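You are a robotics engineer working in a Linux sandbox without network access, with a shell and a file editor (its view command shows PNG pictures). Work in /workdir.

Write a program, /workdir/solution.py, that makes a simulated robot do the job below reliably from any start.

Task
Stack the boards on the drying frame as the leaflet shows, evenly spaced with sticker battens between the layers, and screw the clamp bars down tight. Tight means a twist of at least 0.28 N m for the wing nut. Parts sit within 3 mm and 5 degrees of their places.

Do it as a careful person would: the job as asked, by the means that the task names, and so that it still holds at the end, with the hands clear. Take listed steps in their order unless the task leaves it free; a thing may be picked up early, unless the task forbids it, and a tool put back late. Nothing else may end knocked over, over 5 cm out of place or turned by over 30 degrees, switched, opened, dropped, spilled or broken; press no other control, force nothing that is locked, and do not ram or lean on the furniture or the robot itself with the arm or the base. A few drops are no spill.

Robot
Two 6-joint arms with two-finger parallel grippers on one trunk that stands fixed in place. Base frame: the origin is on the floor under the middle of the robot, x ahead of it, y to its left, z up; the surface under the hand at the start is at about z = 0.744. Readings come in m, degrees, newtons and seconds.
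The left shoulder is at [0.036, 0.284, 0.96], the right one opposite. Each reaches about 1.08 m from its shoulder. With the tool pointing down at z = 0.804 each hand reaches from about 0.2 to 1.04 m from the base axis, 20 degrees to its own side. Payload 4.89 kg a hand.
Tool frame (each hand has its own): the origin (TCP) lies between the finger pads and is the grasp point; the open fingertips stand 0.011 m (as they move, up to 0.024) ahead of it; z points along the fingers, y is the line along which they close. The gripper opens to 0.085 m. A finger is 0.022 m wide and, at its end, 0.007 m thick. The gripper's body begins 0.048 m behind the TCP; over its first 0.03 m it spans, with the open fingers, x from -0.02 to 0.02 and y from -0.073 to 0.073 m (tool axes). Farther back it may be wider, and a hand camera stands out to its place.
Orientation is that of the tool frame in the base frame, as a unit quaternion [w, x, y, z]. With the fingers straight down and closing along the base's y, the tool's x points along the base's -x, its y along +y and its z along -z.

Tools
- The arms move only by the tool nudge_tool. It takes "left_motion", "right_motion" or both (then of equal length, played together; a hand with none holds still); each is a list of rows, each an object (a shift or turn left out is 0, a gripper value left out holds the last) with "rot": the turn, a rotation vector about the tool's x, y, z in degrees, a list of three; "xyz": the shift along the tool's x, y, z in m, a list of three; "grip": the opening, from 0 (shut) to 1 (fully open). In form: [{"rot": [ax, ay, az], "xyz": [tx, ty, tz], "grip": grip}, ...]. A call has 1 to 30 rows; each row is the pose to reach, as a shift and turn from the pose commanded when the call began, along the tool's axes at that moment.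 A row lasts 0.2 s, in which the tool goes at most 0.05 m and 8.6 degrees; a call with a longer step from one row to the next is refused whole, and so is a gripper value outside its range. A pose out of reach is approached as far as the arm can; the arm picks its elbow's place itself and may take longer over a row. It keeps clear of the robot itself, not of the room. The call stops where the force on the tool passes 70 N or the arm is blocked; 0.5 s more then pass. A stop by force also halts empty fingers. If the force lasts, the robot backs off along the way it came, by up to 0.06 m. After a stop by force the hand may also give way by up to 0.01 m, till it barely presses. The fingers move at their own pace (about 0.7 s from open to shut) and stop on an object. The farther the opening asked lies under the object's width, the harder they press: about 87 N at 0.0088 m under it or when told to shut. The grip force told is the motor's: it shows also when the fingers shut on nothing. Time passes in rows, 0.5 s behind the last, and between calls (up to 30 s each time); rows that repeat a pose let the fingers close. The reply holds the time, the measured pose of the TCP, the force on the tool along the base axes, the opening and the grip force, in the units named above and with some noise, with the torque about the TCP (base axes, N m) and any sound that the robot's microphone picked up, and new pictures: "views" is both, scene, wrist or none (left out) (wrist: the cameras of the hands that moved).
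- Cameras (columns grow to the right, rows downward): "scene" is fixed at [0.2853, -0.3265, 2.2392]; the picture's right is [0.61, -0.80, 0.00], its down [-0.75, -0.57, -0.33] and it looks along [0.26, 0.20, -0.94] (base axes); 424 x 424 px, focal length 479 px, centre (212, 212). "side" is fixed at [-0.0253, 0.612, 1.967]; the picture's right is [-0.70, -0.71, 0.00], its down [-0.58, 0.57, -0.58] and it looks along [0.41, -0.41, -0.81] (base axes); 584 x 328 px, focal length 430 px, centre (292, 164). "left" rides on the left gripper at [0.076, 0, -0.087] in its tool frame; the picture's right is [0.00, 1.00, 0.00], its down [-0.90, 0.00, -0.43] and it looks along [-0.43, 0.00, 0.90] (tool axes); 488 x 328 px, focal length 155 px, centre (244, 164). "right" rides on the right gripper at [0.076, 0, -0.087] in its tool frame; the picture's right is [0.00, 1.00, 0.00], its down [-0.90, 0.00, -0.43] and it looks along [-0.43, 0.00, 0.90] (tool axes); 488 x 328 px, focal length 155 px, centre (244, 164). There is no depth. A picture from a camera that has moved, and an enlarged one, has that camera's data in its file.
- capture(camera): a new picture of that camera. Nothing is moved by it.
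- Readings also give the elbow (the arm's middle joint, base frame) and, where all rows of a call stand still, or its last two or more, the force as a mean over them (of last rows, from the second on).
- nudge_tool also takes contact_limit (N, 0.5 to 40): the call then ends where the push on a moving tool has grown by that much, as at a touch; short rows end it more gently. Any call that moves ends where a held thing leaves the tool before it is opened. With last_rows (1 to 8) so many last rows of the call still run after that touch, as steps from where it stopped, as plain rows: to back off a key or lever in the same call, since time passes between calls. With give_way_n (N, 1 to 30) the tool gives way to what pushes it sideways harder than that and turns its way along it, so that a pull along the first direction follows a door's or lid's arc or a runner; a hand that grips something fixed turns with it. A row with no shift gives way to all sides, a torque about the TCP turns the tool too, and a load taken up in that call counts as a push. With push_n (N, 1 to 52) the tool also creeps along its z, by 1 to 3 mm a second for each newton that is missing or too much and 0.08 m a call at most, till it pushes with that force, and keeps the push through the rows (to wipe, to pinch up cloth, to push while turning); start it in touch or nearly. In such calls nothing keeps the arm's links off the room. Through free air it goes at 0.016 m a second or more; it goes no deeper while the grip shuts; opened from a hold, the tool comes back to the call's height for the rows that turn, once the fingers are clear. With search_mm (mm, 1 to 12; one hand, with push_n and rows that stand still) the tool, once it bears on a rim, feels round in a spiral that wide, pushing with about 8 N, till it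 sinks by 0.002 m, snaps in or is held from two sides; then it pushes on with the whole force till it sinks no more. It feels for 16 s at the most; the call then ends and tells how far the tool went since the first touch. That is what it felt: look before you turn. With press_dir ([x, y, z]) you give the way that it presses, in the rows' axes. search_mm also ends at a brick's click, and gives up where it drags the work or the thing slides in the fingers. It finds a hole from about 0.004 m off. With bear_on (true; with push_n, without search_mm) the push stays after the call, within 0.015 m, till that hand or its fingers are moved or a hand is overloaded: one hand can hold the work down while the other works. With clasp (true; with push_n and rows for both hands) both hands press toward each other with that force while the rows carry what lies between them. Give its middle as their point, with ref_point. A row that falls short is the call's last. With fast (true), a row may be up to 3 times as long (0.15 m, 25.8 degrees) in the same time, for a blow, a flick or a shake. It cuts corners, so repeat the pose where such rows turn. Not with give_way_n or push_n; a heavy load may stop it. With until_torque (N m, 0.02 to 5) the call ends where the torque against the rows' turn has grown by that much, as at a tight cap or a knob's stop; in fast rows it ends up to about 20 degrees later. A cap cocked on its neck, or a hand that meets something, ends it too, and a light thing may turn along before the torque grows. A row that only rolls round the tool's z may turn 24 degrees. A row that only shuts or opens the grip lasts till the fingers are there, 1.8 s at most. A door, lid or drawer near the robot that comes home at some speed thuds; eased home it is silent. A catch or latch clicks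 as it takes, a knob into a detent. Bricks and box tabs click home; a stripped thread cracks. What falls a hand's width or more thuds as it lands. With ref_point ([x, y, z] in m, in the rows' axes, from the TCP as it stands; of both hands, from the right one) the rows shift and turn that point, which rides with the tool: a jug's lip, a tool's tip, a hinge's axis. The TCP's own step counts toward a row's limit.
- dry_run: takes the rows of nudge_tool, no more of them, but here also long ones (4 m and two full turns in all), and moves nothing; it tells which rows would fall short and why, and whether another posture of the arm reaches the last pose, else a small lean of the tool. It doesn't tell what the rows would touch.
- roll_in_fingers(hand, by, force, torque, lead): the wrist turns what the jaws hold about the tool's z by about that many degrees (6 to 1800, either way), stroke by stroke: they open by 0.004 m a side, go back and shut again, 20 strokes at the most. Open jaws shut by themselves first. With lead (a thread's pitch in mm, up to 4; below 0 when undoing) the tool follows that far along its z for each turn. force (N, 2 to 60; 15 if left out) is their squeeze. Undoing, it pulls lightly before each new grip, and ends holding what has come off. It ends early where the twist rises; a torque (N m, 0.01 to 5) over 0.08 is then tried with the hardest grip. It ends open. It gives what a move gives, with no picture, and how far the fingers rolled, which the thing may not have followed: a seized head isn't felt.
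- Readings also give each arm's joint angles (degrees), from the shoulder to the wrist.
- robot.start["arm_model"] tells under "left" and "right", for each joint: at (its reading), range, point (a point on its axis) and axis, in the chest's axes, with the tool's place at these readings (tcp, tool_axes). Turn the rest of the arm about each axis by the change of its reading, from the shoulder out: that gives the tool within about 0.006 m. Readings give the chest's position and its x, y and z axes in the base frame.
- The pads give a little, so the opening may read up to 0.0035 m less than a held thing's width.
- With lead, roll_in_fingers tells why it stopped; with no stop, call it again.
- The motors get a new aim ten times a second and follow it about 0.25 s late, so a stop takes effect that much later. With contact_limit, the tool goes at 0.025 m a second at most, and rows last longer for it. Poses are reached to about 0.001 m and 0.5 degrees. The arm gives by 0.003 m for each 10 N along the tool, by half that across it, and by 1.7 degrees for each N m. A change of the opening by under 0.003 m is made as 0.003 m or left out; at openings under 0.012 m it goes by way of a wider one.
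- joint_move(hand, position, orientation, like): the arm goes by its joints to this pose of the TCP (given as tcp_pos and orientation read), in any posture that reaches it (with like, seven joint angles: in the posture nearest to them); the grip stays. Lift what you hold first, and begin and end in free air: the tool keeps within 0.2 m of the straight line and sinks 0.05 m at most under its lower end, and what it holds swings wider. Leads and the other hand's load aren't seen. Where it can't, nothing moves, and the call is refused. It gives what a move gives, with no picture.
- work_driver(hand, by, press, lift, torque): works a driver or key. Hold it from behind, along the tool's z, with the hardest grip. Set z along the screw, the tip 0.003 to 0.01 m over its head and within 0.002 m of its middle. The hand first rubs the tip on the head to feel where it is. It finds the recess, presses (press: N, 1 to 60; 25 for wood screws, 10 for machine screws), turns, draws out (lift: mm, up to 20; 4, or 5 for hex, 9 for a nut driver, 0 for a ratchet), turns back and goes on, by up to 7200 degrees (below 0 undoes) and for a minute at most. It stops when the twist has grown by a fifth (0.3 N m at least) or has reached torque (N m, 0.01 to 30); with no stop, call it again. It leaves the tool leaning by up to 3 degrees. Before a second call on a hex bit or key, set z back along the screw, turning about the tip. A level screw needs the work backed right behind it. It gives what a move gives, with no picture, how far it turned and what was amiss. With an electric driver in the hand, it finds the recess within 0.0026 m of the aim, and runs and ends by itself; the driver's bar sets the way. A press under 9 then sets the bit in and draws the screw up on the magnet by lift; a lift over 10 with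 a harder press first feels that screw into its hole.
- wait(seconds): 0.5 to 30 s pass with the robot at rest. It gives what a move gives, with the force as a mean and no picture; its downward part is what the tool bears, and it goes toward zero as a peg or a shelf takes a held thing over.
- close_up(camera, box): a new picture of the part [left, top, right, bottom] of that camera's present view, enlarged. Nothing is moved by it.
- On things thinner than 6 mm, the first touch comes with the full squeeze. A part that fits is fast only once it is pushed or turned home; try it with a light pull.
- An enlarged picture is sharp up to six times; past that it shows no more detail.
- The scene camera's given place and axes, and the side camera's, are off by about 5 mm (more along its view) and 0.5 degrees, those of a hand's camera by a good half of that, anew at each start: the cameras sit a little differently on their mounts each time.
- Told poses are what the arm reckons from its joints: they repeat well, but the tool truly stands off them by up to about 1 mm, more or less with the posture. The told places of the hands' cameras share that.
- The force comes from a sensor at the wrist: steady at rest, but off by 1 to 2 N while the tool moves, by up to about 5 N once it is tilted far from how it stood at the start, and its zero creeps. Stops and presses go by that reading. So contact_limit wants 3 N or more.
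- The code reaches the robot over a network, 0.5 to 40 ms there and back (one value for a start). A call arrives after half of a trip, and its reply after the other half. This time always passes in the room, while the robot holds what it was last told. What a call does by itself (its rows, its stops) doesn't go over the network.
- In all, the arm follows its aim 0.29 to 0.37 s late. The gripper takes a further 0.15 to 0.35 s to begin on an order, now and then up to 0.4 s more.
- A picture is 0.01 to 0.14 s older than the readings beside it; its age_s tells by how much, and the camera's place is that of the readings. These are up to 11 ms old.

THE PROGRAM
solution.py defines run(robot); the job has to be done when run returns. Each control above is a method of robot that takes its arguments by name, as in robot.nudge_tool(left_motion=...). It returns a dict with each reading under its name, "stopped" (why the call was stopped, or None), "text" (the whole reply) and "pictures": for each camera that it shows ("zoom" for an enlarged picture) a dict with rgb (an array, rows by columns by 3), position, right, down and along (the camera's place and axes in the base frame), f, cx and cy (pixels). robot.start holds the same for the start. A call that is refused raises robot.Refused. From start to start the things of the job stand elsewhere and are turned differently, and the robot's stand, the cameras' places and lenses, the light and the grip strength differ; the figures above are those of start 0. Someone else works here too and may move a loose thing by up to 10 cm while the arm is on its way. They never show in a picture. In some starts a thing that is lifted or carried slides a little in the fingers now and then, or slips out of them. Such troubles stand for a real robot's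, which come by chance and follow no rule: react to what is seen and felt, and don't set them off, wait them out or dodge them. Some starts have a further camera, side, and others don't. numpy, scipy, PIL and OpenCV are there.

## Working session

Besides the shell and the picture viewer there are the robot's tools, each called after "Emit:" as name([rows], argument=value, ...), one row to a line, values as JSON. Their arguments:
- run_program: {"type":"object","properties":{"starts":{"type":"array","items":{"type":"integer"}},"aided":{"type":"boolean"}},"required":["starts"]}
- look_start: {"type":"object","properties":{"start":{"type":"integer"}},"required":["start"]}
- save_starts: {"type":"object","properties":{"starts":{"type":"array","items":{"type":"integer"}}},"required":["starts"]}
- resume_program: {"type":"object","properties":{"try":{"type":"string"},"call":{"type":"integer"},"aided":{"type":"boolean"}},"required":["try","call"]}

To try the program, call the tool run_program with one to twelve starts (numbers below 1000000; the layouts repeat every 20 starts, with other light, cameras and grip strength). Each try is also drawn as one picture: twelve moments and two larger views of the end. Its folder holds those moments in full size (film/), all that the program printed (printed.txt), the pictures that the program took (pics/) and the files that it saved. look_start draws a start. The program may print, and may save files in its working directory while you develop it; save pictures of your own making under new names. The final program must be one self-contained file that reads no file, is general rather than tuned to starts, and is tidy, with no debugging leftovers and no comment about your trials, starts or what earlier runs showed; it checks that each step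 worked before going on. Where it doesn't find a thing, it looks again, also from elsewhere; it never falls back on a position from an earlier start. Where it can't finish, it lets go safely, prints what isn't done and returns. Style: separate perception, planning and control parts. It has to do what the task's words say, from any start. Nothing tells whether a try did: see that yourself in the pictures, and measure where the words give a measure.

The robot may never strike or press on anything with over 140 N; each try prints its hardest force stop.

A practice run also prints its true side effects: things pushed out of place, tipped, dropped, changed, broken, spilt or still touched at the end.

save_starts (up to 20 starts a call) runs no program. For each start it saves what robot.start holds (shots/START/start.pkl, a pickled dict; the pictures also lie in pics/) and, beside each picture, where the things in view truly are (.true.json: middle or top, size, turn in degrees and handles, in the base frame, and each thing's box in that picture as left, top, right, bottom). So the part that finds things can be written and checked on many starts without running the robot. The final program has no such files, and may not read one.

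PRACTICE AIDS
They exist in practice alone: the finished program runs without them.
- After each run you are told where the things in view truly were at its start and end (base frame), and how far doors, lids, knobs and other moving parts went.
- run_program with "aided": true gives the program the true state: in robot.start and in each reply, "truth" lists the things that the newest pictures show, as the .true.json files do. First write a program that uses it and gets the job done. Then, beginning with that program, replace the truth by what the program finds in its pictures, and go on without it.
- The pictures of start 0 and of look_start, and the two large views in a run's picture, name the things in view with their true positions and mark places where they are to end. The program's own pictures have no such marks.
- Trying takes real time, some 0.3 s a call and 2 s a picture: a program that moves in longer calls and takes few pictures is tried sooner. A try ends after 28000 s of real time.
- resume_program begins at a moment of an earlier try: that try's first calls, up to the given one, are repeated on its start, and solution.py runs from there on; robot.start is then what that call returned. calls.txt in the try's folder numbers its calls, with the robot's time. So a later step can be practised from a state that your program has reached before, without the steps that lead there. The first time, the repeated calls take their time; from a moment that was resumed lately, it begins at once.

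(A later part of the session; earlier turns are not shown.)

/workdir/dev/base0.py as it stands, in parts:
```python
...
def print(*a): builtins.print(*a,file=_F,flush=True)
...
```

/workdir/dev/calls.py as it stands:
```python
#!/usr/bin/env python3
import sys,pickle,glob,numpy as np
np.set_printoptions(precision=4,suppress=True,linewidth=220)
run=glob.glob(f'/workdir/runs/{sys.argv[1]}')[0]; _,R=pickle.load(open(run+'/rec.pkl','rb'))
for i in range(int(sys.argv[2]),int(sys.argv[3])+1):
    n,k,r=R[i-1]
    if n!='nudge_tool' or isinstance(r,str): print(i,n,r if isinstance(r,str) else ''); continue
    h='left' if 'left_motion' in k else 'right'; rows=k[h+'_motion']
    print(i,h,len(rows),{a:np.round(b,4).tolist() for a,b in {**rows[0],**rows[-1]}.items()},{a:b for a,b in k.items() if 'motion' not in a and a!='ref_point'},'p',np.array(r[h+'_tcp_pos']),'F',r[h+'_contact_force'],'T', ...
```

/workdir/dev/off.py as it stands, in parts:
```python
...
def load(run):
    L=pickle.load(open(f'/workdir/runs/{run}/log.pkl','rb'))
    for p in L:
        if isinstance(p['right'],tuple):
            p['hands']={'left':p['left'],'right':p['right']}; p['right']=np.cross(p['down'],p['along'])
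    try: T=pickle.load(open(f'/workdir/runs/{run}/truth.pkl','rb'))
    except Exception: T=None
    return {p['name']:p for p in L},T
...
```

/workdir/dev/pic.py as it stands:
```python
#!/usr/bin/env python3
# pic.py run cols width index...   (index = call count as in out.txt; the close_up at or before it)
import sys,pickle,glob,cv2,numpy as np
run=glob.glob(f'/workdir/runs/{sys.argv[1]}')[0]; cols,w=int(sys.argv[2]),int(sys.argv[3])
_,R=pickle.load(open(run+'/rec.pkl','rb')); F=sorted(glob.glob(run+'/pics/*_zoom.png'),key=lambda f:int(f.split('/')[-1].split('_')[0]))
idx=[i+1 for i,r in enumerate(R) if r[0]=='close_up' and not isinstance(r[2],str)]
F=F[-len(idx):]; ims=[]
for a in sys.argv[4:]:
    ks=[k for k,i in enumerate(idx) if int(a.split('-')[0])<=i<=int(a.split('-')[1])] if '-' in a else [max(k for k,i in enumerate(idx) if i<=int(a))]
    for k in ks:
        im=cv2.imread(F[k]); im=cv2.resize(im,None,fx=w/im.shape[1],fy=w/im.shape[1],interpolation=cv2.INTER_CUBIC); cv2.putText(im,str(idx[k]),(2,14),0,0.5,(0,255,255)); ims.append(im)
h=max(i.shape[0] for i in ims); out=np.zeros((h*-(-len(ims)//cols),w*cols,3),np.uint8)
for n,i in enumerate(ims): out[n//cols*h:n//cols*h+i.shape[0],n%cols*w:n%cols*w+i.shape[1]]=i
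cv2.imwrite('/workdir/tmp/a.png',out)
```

View /workdir/runs/023_start1/film.png

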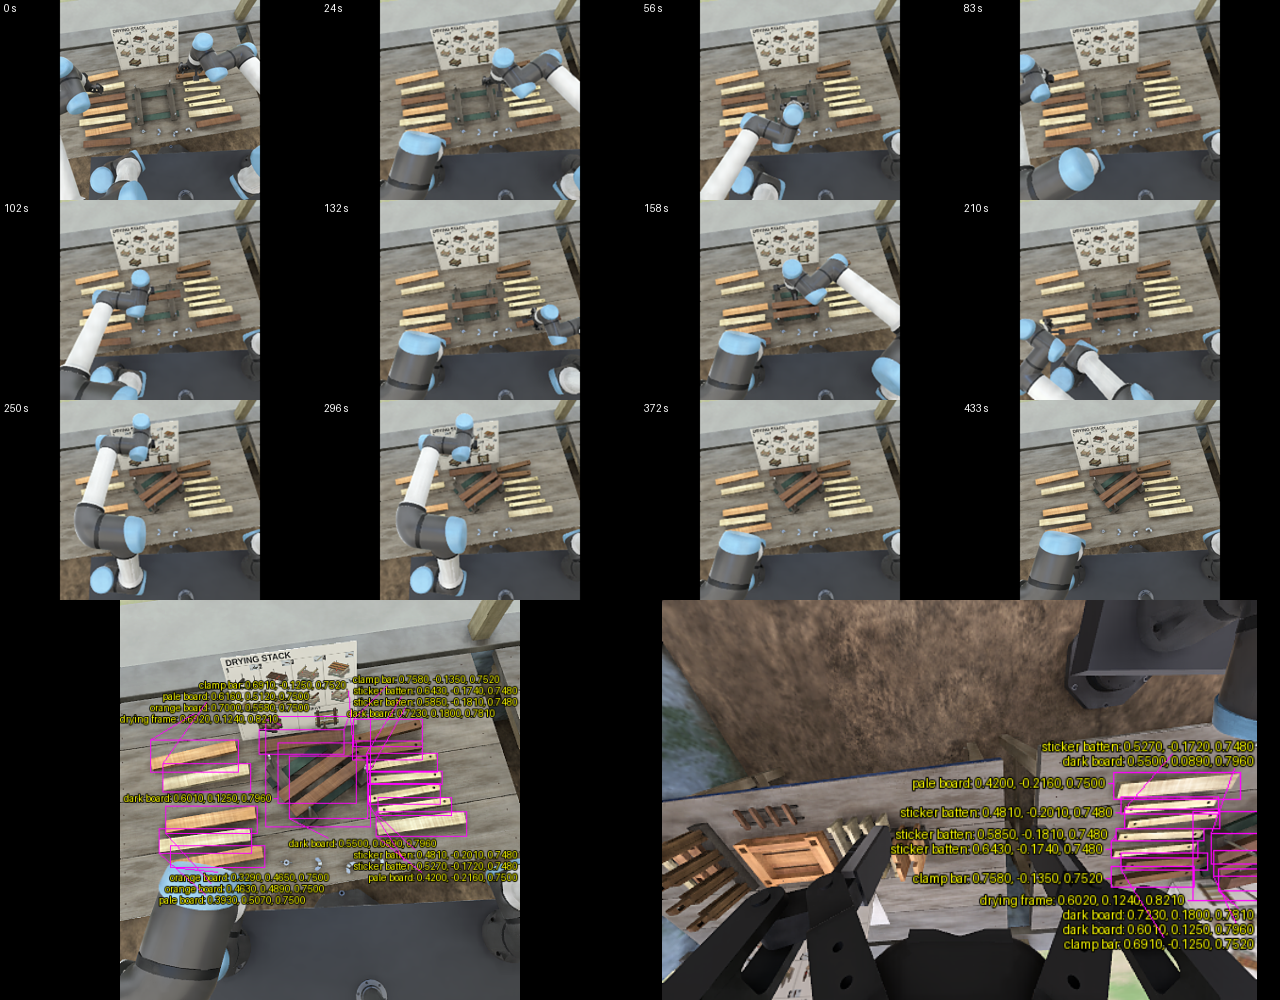

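```bash
cd /workdir && for s in 0 4 5; do echo == $s; sed -n '/SLOT 15/,$p' runs/023_start$s/out.txt | cut -c1-150 | grep -v "~.*touch\|stroke\|over rod\|started\|pulled\|load [01]\.[09]" ; done
```

```text
== 0
[461 698s] SLOT 15 wing nut
[464 701s]   nut [0.88, 0.87, 0.86] False [ 0.4752 -0.1172  0.7526] 0.99 [-0.   0.3 -0. ]mm [ 0.85 -0.    3.07]deg
[465 701s]   grasp 8.23 right [-0.0177  0.0005  0.0213] [ 0.2243 -0.2582 -0.9397] 0.055799999999999995 room 0.0212 roll 81
[467 705s]   still there 0.95 1.0 [-0.5  0.  -0.1]mm [0. 0. 0.]deg
[472 711s]   put down [ 0.5349 -0.327   0.7436] [ 0.4739 -0.6205 -0.6249] -120
[478 724s]   down 0.001 [-0.1 -1.8  1. ]
[484 731s]   nut [0.61] True [ 0.5344 -0.3267  0.7436] 0.99 [ 0.1 -0.2  0. ]mm [0.   0.   0.05]deg
[486 731s]   grasp 0.0 right [0.     0.     0.0302] [-0. -0. -1.] 0.055799999999999995 room 0.025 roll -131
[488 734s]   still there 0.97 1.0 [ 0.1 -0.2  0.5]mm [0. 0. 0.]deg
[496 746s]   rod 0.9 [0.1 0.7 0. ]mm [0. 0. 0.]deg
[500 752s]   on rod [0.2 0.  0.3] [-0.5  0.2  0.8]mm [ 0.23 -0.02  0.11]deg
[501 752s]   tilt [-2.9729  0.1023]
[505 755s]   rod 0.96 [-0.2  0.   0. ]mm [0. 0. 0.]deg
[509 760s]   on rod [0.1 0.6 0. ] [0.4 0.1 1.9]mm [-0.12 -0.11  0.09]deg
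[510 760s]   tilt [ 0.9692 -0.4468]
[537 836s] SLOT 16 wing nut
[541 840s]   nut [0.88] False [ 0.4896 -0.1732  0.7526] 1.0 [-0.   0.   0.1]mm [ 0.15 -0.    1.54]deg
[542 840s]   grasp 8.2 right [-0.0177  0.0004  0.0213] [ 0.3331  0.0777 -0.9397] 0.055799999999999995 room 0.025 roll 1
[544 845s]   still there 0.95 1.0 [-1.1  0.2  0.4]mm [0. 0. 0.]deg
[549 851s]   put down [ 0.5499 -0.3244  0.7436] [-0.7756 -0.0873 -0.6251] -5
[554 860s]   down 0.0006 [-0.6  0.9  4. ]
[560 867s]   nut [0.65] True [ 0.5506 -0.3239  0.7436] 0.97 [0.  0.1 0. ]mm [0.   0.   0.06]deg
[561 867s]   grasp 0.01 right [0.     0.     0.0302] [-0.  0. -1.] 0.055799999999999995 room 0.025 roll -11
[563 870s]   still there 0.97 1.0 [0.  0.  0.7]mm [0. 0. 0.]deg
[571 884s]   rod 0.9 [-0.1 -0.4  0. ]mm [0. 0. 0.]deg
[575 890s]   on rod [ 0.   0.2 -0.2] [-0.4 -0.1  1.1]mm [-0.34  0.13  0.07]deg
[576 890s]   tilt [-2.6743  0.085 ]
[580 892s]   rod 0.9 [-0.1  0.2  0. ]mm [0. 0. 0.]deg
[584 898s]   on rod [ 0.2  0.6 -0.1] [0.4 0.3 1.8]mm [ 0.1  -0.24  0.07]deg
[585 898s]   tilt [ 1.0165 -0.2062]
[614 979s] SLOT 17 wing nut
[619 992s]   nut [0.79, 0.79] False [ 0.4467 -0.0386  0.7526] 0.98 [ 0.  -0.  -0.1]mm [ 0.32  0.02 -2.05]deg
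[621 992s]   grasp 9.48 left [-0.0152 -0.0011  0.0153] [-0. -0. -1.] 0.055799999999999995 room 0.0163 roll -158
[624 1003s]   still there 0.77 0.75 [ 0.4  1.  -0.3]mm [0. 0. 0.]deg
[629 1010s]     ~ left hand would fall short: row 24, 25, 26, 27, 28, 29, 30 (row 24: the arm would meet the robot's body; short by 0.024 m and 0.0 de
[630 1010s]   put down [0.4476 0.2007 0.7436] [ 0.0918 -0.8622 -0.4981] -62
[635 1019s]   down 0.0009 [-0.5  2.7  1.1]
[641 1026s]   nut [0.58] True [0.4482 0.2024 0.7436] 0.98 [-0.  -0.2  0. ]mm [ 0.    0.   -0.09]deg
[643 1026s]   grasp 0.04 left [0.     0.     0.0302] [-0. -0. -1.] 0.055799999999999995 room 0.025 roll -108
[645 1030s]   still there 0.97 0.98 [ 0.  -0.3  0.3]mm [0. 0. 0.]deg
[653 1041s]   rod 0.95 [-0.2 -0.4  0. ]mm [0. 0. 0.]deg
[657 1047s]   on rod [-0.8 -0.5 -0.1] [ 0.  -0.2  2. ]mm [-0.11  0.04  0.05]deg
[658 1047s]   tilt [ 1.0166 -0.3838]
[687 1125s] SLOT 18 wing nut
[691 1130s]   nut [0.88] False [0.4197 0.0759 0.7526] 0.99 [-0.  -0.2  0. ]mm [-0.39  0.01  1.13]deg
[692 1130s]   grasp 11.04 left [-0.0152  0.0004  0.0153] [-0.  0. -1.] 0.055799999999999995 room 0.0204 roll -31
[694 1133s]   still there 0.96 0.98 [-0.4 -0.   0.1]mm [0. 0. 0.]deg
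[699 1140s]   put down [0.4492 0.2254 0.7526] [ 0.0084 -0.0087 -0.9999] -14
[704 1150s]   down 0.001 [-0.7 -0.2  0.7]
[710 1157s]   nut [0.79] False [0.4504 0.2271 0.7526] 0.92 [ 0.1  1.1 -0.2]mm [  2.73  -0.   -10.29]deg
[711 1157s]   grasp 8.59 left [-0.0176 -0.0016  0.0213] [-0.3374 -0.0562 -0.9397] 0.055799999999999995 room 0.025 roll 167
[713 1164s]   still there 0.51 0.61 [-0.7  0.   0.8]mm [0. 0. 0.]deg
[716 1170s] SETBACK the fingers did not close on the wing nut [0.4715 0.2321 0.7694]
[716 1170s] SLOT 18 wing nut
[720 1178s]   nut [0.79] False [0.4474 0.2293 0.7526] 0.9 [0.1 1.  0. ]mm [ 2.42 -0.1  -5.34]deg
[721 1178s]   grasp 8.6 left [-0.0177 -0.0001  0.0213] [-0.3379 -0.0527 -0.9397] 0.055799999999999995 room 0.025 roll 167
[723 1185s]   still there 0.45 0.57 [-0.5 -0.2  0.7]mm [0. 0. 0.]deg
[723 1185s] SETBACK the wing nut is no longer where it was [0.4682 0.2338 0.8106]
[723 1185s] SLOT 18 wing nut
[727 1193s]   nut [0.83] False [0.4474 0.2292 0.7526] 0.93 [0.1 0.8 0.1]mm [ 2.24 -0.1  -6.7 ]deg
[728 1193s]   grasp 9.08 left [-0.0152 -0.0002  0.0153] [ 0. -0. -1.] 0.055799999999999995 room 0.025 roll 164
[730 1200s]   still there 0.48 0.53 [-0.3  0.4  0.1]mm [0. 0. 0.]deg
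[733 1206s] SETBACK the fingers did not close on the wing nut [0.4625 0.2332 0.7702]
[733 1206s] SLOT 18 wing nut
[757 1260s] GIVEUP no wing nut was found that the fingers can get at
[758 1266s] END real 1055 cpu 52
== 4
[445 701s] SLOT 15 wing nut
[448 704s]   nut [0.8, 0.76, 0.65] False [0.5079 0.0143 0.7431] 0.99 [-0.  -0.1  0. ]mm [-0.06  0.    1.35]deg
[449 704s]   grasp 8.8 right [-0.0176  0.0013  0.0213] [ 0.1018 -0.3265 -0.9397] 0.055799999999999995 room 0.025 roll 115
[452 714s]   still there 0.69 0.57 [-0.3  0.1 -0.3]mm [0. 0. 0.]deg
[457 720s]   put down [ 0.5077 -0.2555  0.7341] [ 0.2076  0.7537 -0.6236] 77
[462 730s]   down 0.0009 [0.9 3.1 2.9]
[468 738s]   nut [0.72, 0.59] True [ 0.5075 -0.2572  0.7341] 1.0 [0.2 0.  0. ]mm [ 0.   0.  -0.3]deg
[469 738s]   grasp 0.04 right [0.     0.     0.0302] [ 0. -0. -1.] 0.055799999999999995 room 0.0162 roll 109
[471 741s]   still there 0.95 0.91 [ 0.  -0.1  0.5]mm [0. 0. 0.]deg
[480 759s]   rod 0.97 [0.  0.5 0. ]mm [0. 0. 0.]deg
[484 765s]   on rod [-0.3  0.2  1.5] [0.  0.1 2.1]mm [-0.1   0.12  0.11]deg
[485 765s]   tilt [ 0.7725 -0.264 ]
[512 846s] SLOT 16 wing nut
[516 851s]   nut [0.74, 0.68] True [ 0.4891 -0.0453  0.7341] 0.99 [-0.2  0.   0. ]mm [0.   0.   0.04]deg
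[517 851s]   grasp 0.08 right [0.     0.     0.0302] [ 0.  0. -1.] 0.055799999999999995 room 0.01 roll 62
[519 854s]   still there 0.89 0.9 [0.  0.2 0.5]mm [0. 0. 0.]deg
[528 871s]   rod 0.94 [-0.4 -0.1  0. ]mm [0. 0. 0.]deg
[532 877s]   on rod [-0.4 -0.5  1.6] [-0.3 -0.1  2.7]mm [-0.11  0.    0.16]deg
[533 877s]   tilt [ 0.9139 -0.1088]
[562 958s] SLOT 17 wing nut
[566 961s]   nut [0.82] False [ 0.4191 -0.1673  0.7431] 1.0 [0.1 0.5 0.1]mm [ 1.68 -0.15 -6.38]deg
[567 961s]   grasp 11.23 right [-0.0152  0.0005  0.0153] [-0.  0. -1.] 0.055799999999999995 room 0.025 roll -5
[569 966s]   still there 0.9 0.84 [-1.2 -0.2 -0.4]mm [0. 0. 0.]deg
[574 973s]   put down [ 0.4786 -0.2577  0.7431] [ 0.0094 -0.     -1.    ] -11
[579 983s]   down 0.001 [-0.8 -0.8  0.7]
[585 989s]   nut [0.8] False [ 0.48   -0.2614  0.7431] 0.95 [-0.   0.  -0.1]mm [-0.22  0.    4.91]deg
[586 989s]   grasp 11.02 right [-0.0152  0.001   0.0153] [-0.  0. -1.] 0.055799999999999995 room 0.025 roll -8
[588 992s]   still there 0.75 0.65 [-0.4  0.2 -0.3]mm [0. 0. 0.]deg
[591 998s] SETBACK the fingers did not close on the wing nut [ 0.4951 -0.2586  0.7581]
[591 998s] SLOT 17 wing nut
[595 1002s]   nut [0.81] False [ 0.4821 -0.2588  0.7431] 0.92 [ 0.  -0.4 -0.2]mm [-1.07  0.01  4.66]deg
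[596 1002s]   grasp 11.04 right [-0.0152  0.0008  0.0153] [-0.  0. -1.] 0.055799999999999995 room 0.025 roll 1
[598 1005s]   still there 0.65 0.68 [-0.7  0.2 -0.5]mm [0. 0. 0.]deg
[601 1012s] SETBACK the fingers did not close on the wing nut [ 0.4974 -0.2584  0.7607]
[601 1012s] SLOT 17 wing nut
[607 1030s]   nut [0.79] False [0.4962 0.1057 0.7431] 0.98 [ 0.   0.1 -0.1]mm [ 0.11 -0.01  1.47]deg
[608 1030s]   grasp 8.1 left [-0.0176  0.0018  0.0213] [ 0.2893 -0.1824 -0.9397] 0.055799999999999995 room 0.025 roll 13
[610 1033s]   still there 0.68 0.68 [-0.3  0.   0.2]mm [0. 0. 0.]deg
[615 1040s]   put down [0.5859 0.2864 0.7341] [-0.755   0.1993 -0.6248] 7
[620 1050s]   down 0.0008 [2.4 1.5 6.1]
[626 1057s]   nut [0.81] True [0.5873 0.2858 0.7341] 1.0 [-0.1  0.   0. ]mm [0.   0.   0.07]deg
[627 1057s]   grasp 0.01 left [0.     0.     0.0302] [ 0.  0. -1.] 0.055799999999999995 room 0.025 roll 15
[629 1060s]   still there 0.94 0.93 [-0.  -0.3  0.1]mm [0. 0. 0.]deg
[637 1074s]   rod 0.93 [ 0.8 -0.2  0. ]mm [0. 0. 0.]deg
[641 1080s]   on rod [1.4 0.4 1.9] [-0.1  0.   2.6]mm [ 0.11 -0.04 -0.15]deg
[642 1080s]   tilt [ 1.0472 -0.4405]
[671 1164s] SLOT 18 wing nut
[702 1241s] GIVEUP no wing nut was found that the fingers can get at
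[703 1248s] END real 1029 cpu 50
== 5
[467 717s] SLOT 15 wing nut
[470 719s]   nut [0.87, 0.82, 0.8] False [ 0.4745 -0.0249  0.742 ] 0.99 [-0.  -0.1 -0.2]mm [-0.47  0.   -2.33]deg
[471 719s]   grasp 8.07 right [-0.0177 -0.0003  0.0213] [ 0.2912  0.1794 -0.9397] 0.055799999999999995 room 0.025 roll -2
[473 723s]   still there 0.96 0.96 [-1.4  0.2  0.6]mm [0. 0. 0.]deg
[478 730s]   put down [0.4437 0.2151 0.733 ] [-0.7636 -0.1617 -0.6251] 19
[484 740s]   down 0.0024 [ 2.9 -4.3  0.7]
[486 743s]     ~ right hand out of reach, approached as far as the arm can: row 2 (row 2: joint 3 at its end (1 is at the shoulder); short by 0.005 m 
[486 743s] SETBACK a pose was out of reach [0.4633 0.2179 0.7718]
[486 743s] SLOT 15 wing nut
[491 757s]   nut [0.76, 0.72] True [0.4445 0.2149 0.733 ] 0.99 [0.1 0.  0. ]mm [0.   0.   0.02]deg
[493 757s]   grasp 0.06 left [0.     0.     0.0302] [-0.  0. -1.] 0.055799999999999995 room 0.025 roll -22
[495 760s]   still there 0.98 0.97 [-0.1 -0.2  0.4]mm [0. 0. 0.]deg
[503 774s]   rod 0.92 [-0.6  0.1  0. ]mm [0. 0. 0.]deg
[507 780s]   on rod [-0.3  0.1  0.1] [-0.2  0.   0.9]mm [-0.1   0.05 -0.07]deg
[508 780s]   tilt [-3.0123 -0.0609]
[512 783s]   rod 0.96 [ 0.1 -0.1  0. ]mm [0. 0. 0.]deg
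[516 788s]   on rod [-0.3  0.3  0.7] [ 0.4 -0.   1.9]mm [-0.1   0.05 -0.06]deg
[517 788s]   tilt [0.9237 0.0905]
[546 868s] SLOT 16 wing nut
[552 884s]   nut [0.85, 0.84] False [ 0.4817 -0.1835  0.742 ] 1.0 [0.  0.3 0.1]mm [ 1.23 -0.03 -5.26]deg
[554 884s]   grasp 12.04 right [-0.0177 -0.0004  0.0093] [ 0.34   -0.037  -0.9397] 0.055799999999999995 room 0.0041 roll 22
[556 888s]   still there 0.95 1.0 [-1.4 -0.3 -0.3]mm [0. 0. 0.]deg
[561 894s]   put down [ 0.5408 -0.3028  0.742 ] [ 0.3173 -0.1105 -0.9419] 19
[566 905s]   down 0.0012 [-1.7  0.9  2.5]
[572 911s]   nut [0.71] False [ 0.5409 -0.3051  0.742 ] 0.89 [ 0.1 -0.8  0.2]mm [-1.62 -0.12  4.84]deg
[573 911s]   grasp 8.59 right [-0.0177 -0.0005  0.0213] [-0.319   0.1233 -0.9397] 0.055799999999999995 room 0.025 roll -166
[575 919s]   still there 0.5 0.61 [-0.9 -0.5  0.3]mm [0. 0. 0.]deg
[578 925s] SETBACK the fingers did not close on the wing nut [ 0.561  -0.3133  0.7598]
[578 925s] SLOT 16 wing nut
[582 933s]   nut [0.73] False [ 0.537  -0.3066  0.742 ] 0.95 [-0.   0.3  0. ]mm [ 0.85  0.03 -0.68]deg
[583 933s]   grasp 8.6 right [-0.0177 -0.0007  0.0213] [-0.323   0.1126 -0.9397] 0.055799999999999995 room 0.025 roll -167
[585 940s]   still there 0.49 0.6 [-1.5 -0.5  0.8]mm [0. 0. 0.]deg
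[588 947s] SETBACK the fingers did not close on the wing nut [ 0.5581 -0.3135  0.7622]
[588 947s] SLOT 16 wing nut
[592 955s]   nut [0.8] False [ 0.4249 -0.2277  0.742 ] 0.98 [0.  0.3 0. ]mm [ 1.54 -0.11 -7.1 ]deg
[593 955s]   grasp 9.12 right [-0.0152  0.0002  0.0153] [-0. -0. -1.] 0.055799999999999995 room 0.025 roll -166
[596 964s]   still there 0.96 0.96 [-0.7 -0.4 -0.7]mm [0. 0. 0.]deg
[601 970s]   put down [ 0.5451 -0.407   0.733 ] [-0.656  -0.573  -0.4913] -21
[607 983s]   down 0.0014 [ 2.6 -5.2  4.5]
[613 991s]   nut [0.74, 0.73] True [ 0.5478 -0.3992  0.733 ] 1.0 [0.1 0.  0. ]mm [0.   0.   0.34]deg
[615 991s]   grasp 0.03 right [0.     0.     0.0302] [-0.  0. -1.] 0.055799999999999995 room 0.025 roll -62
[617 994s]   still there 0.95 0.92 [-0.2 -0.1  1.3]mm [0. 0. 0.]deg
[625 1007s]   rod 0.98 [-0.2  0.3  0. ]mm [0. 0. 0.]deg
[629 1013s]   on rod [-0.7 -0.3  0.1] [0.2 0.1 0.5]mm [-0.    0.   -0.16]deg
[630 1013s]   tilt [-2.4346 -0.1927]
[634 1015s]   rod 0.93 [-0.  -0.1  0. ]mm [0. 0. 0.]deg
[638 1021s]   on rod [-0.6  0.1  0.1] [-0.2  0.3  0.2]mm [-0.    0.    0.29]deg
[639 1021s]   tilt [-3.7328 -0.1667]
[643 1023s]   rod 0.94 [0.2 0.  0. ]mm [0. 0. 0.]deg
[647 1029s]   on rod [-0.4 -0.1  0.7] [ 0.   0.  -0.4]mm [-0.    0.   -0.14]deg
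[648 1029s]   tilt [-5.3545 -0.1486]
[652 1031s]   rod 1.0 [-0.3 -0.2  0. ]mm [0. 0. 0.]deg
[656 1037s]   on rod [-0.2  0.1  0.1] [0.1 0.  0.2]mm [-0.    0.    0.29]deg
[657 1037s]   tilt [-4.0101 -0.1198]
[661 1040s]   rod 0.88 [0.3 0.6 0. ]mm [0. 0. 0.]deg
[665 1045s]   on rod [-0.2 -0.1  0.2] [0.5 0.1 1. ]mm [-0.    0.   -0.13]deg
[666 1045s]   tilt [1.2606 0.085 ]
[693 1121s]     ~ stopped in row 5 (right hand): the torque grew by the amount asked; the commanded pose is now the measured one
[695 1124s] SLOT 17 wing nut
[700 1136s]   nut [0.87] False [0.4385 0.0663 0.742 ] 0.99 [0.  0.  0.1]mm [-0.08  0.    0.85]deg
[701 1136s]   grasp 14.89 left [-0.0175  0.0007  0.0261] [-0.0246 -0.5731 -0.8192] 0.048799999999999996 room -0.0034 roll 83
[703 1142s]   still there 0.87 0.8 [-0.1 -0.6 -0.8]mm [0. 0. 0.]deg
[708 1149s]   put down [0.4391 0.2156 0.733 ] [ 0.2223  0.6658 -0.7123] 69
[713 1163s]   down 0.0007 [-1.5  1.7  3.8]
[719 1170s]   nut [0.65] True [0.439  0.2154 0.733 ] 1.0 [-0. -0.  0.]mm [0.   0.   0.13]deg
[720 1170s]   grasp 0.02 left [0.     0.     0.0302] [ 0. -0. -1.] 0.055799999999999995 room 0.025 roll 99
[722 1173s]   still there 0.97 0.99 [-0.1 -0.3  0.3]mm [0. 0. 0.]deg
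[731 1191s]   rod 0.95 [-0.1 -0.5  0. ]mm [0. 0. 0.]deg
[735 1197s]   on rod [-0.1 -0.1  0.4] [0.3 0.1 1.8]mm [-0.11  0.03  0.04]deg
[736 1197s]   tilt [1.2286 0.0409]
[765 1276s] SLOT 18 wing nut
[772 1297s]   nut [0.79] False [ 0.5323 -0.3099  0.742 ] 0.93 [-0.  -0.5 -0.1]mm [-1.16  0.02 -0.53]deg
[773 1297s]   grasp 9.03 right [-0.0152  0.0002  0.0153] [-0. -0. -1.] 0.055799999999999995 room 0.025 roll -166
[775 1304s]   still there 0.53 0.56 [-1.4 -0.4  0.6]mm [0. 0. 0.]deg
[778 1311s] SETBACK the fingers did not close on the wing nut [ 0.5474 -0.3164  0.7604]
[778 1311s] SLOT 18 wing nut
[804 1374s] GIVEUP no wing nut was found that the fingers can get at
[805 1380s] END real 1155 cpu 57
```

```bash
cd /workdir && python3 dev/pic.py 023_start0 4 400 702 710 713 723; cp tmp/a.png tmp/a0.png; python3 dev/pic.py 023_start4 4 400 577 585 588 598; cp tmp/a.png tmp/a1.png;  python3 dev/pic.py 023_start5 4 400 564 572 575 775; python3 -c "
import cv2,numpy as np
cv2.imwrite('tmp/a.png',np.vstack([cv2.imread(f'tmp/{n}.png') for n in ('a0','a1','a')]))"; python3 dev/calls.py 023_start4 577 582;  python3 dev/calls.py 023_start4 587 592; python3 -c "
import pickle
s,_=pickle.load(open('runs/023_start4/rec.pkl','rb')); print(s['arm_model']['right']['range'], s['arm_model']['right']['at'])"; for s in 0 4 5; do sed -n '/SLOT 15/,$p' runs/023_start$s/out.txt | grep -A4 "grasp 0\.0" | grep load | cut -c1-100; done
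```

```text
577 close_up 
578 right 3 {'xyz': [0.0007, -0.0001, 0.0128], 'rot': [-1.3694, 0.4228, -0.2813]} {} p [ 0.4939 -0.2537  0.7692] F [-0.9, -0.4, 0.2] T [0.05, -0.13, 0.03] gap 0.042 94.2 
579 right 7 {'xyz': [-0.0, -0.0003, 0.0119], 'rot': [-0.0327, -0.0389, -0.0416]} {'contact_limit': 5.0} p [ 0.4941 -0.2538  0.7584] F [-0.8, -0.8, 0.7] T [0.12, -0.14, 0.0] gap 0.042 94.1 stopped in row 7 (right hand):
580 right 1 {'grip': 0.6824} {} p [ 0.4941 -0.2538  0.7584] F [-1.3, -0.6, 0.8] T [0.09, -0.21, 0.0] gap 0.0581 0.1 
581 right 4 {'xyz': [0.0, 0.0, -0.028], 'rot': [0.0, 0.0, 0.0]} {} p [ 0.4944 -0.2539  0.7864] F [-0.9, -0.3, -0.2] T [0.04, -0.14, -0.01] gap 0.0581 0.0 
582 right 8 {'xyz': [-0.01, -0.0163, -0.1771], 'rot': [1.1835, 0.0678, 0.0007]} {} p [ 0.5099 -0.2706  0.963 ] F [-1.2, -0.9, 0.0] T [0.12, -0.17, -0.01] gap 0.0581 0.0 
587 right 7 {'xyz': [0.0109, 0.0159, 0.1647], 'rot': [-0.0156, -0.0708, 3.3225], 'grip': 0.6565} {} p [ 0.4942 -0.2583  0.7986] F [0.4, -0.7, 0.9] T [0.09, 0.05, 0.01] gap 0.0561 0.1 
588 close_up 
589 right 13 {'xyz': [-0.0006, -0.0001, 0.0402], 'rot': [0.0252, -0.0204, -0.0098]} {'contact_limit': 5.0} p [ 0.4947 -0.2583  0.7579] F [-0.5, -0.4, 0.3] T [0.05, -0.08, 0.01] gap 0.0561 0.2 
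590 right 1 {'grip': 0.3976} {} p [ 0.495  -0.2589  0.7593] F [0.0, -2.4, 4.3] T [-0.04, -0.09, 0.0] gap 0.0343 0.9 
591 right 1 {'grip': 0.5624} {} p [ 0.4951 -0.2586  0.7581] F [-0.7, -0.4, 1.6] T [0.05, -0.12, -0.01] gap 0.0484 0.2 
592 right 8 {'xyz': [-0.012, -0.0231, -0.2048], 'rot': [0.0, 0.0, 0.0]} {} p [ 0.5121 -0.2787  0.9631] F [-0.6, -0.7, 0.6] T [0.08, -0.1, -0.01] gap 0.0484 0.1 
[[-170.0, 170.0], [-95.0, 112.0], [0.0, 0.0], [2.0, 164.0], [-66.0, 273.0], [-170.0, 170.0], [-175.0, 175.0]] [11.73, 2.42, 0.0, 95.08, 97.52, 89.99, 11.75]
[492 741s]   load 0.96 1.0 [-0.  -0.1  1. ]mm [ 0.06 -0.81  0.23]deg gap 0.0422
[495 746s]   load 1.0 1.0 [ 0.2 -0.1  0.2]mm [ 0.21 -0.29 -0.  ]deg gap 0.0422
[567 877s]   load 0.93 0.96 [-0.2 -0.4  1.5]mm [ 0.37 -0.33  0.17]deg gap 0.0422
[570 884s]   load 0.95 0.97 [ 0.4  0.  -0.3]mm [-0.46 -0.48 -0.2 ]deg gap 0.0422
[649 1036s]   load 0.95 0.97 [-0.3 -0.3  1. ]mm [ 0.52 -0.61  0.01]deg gap 0.0422
[652 1041s]   load 0.99 0.97 [ 0.2  0.1 -0.6]mm [-0.22 -0.41 -0.12]deg gap 0.0422
[475 748s]   load 0.96 0.98 [0.2 0.1 1. ]mm [-0.2   0.75 -0.01]deg gap 0.042
[479 759s]   load 0.99 1.0 [ 0.6 -0.  -0.1]mm [-0.08  0.09 -0.06]deg gap 0.042
[523 862s]   load 0.99 1.0 [0.5 0.2 1.2]mm [-0.19  0.64  0.15]deg gap 0.042
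[527 871s]   load 0.99 0.96 [-0.2 -0.2 -0.7]mm [ 0.26  0.27 -0.13]deg gap 0.042
[633 1067s]   load 0.92 0.99 [0.1 0.2 1.2]mm [-0.51  0.59 -0.18]deg gap 0.042
[636 1074s]   load 0.98 0.99 [ 0.1  0.  -0.5]mm [-0.32 -0.03  0.07]deg gap 0.042
[499 767s]   load 0.97 1.0 [-0.5  0.7  0.8]mm [-0.12 -0.39 -0.09]deg gap 0.0421
[502 774s]   load 0.98 1.0 [ 0.3 -0.5  0.2]mm [ 0.37 -0.25  0.2 ]deg gap 0.0421
[621 1000s]   load 0.98 1.0 [-0.8  0.7  1.9]mm [ 0.24 -0.52  0.23]deg gap 0.0421
[624 1007s]   load 0.99 1.0 [ 0.6 -0.8 -0.1]mm [-0.03 -0.65  0.27]deg gap 0.0421
[726 1180s]   load 0.98 1.0 [-0.1  0.1  0.7]mm [ 0.2   0.96 -0.08]deg gap 0.0421
[730 1191s]   load 1.0 1.0 [-0.7  0.1  0.2]mm [0.06 0.16 0.07]deg gap 0.0421
```

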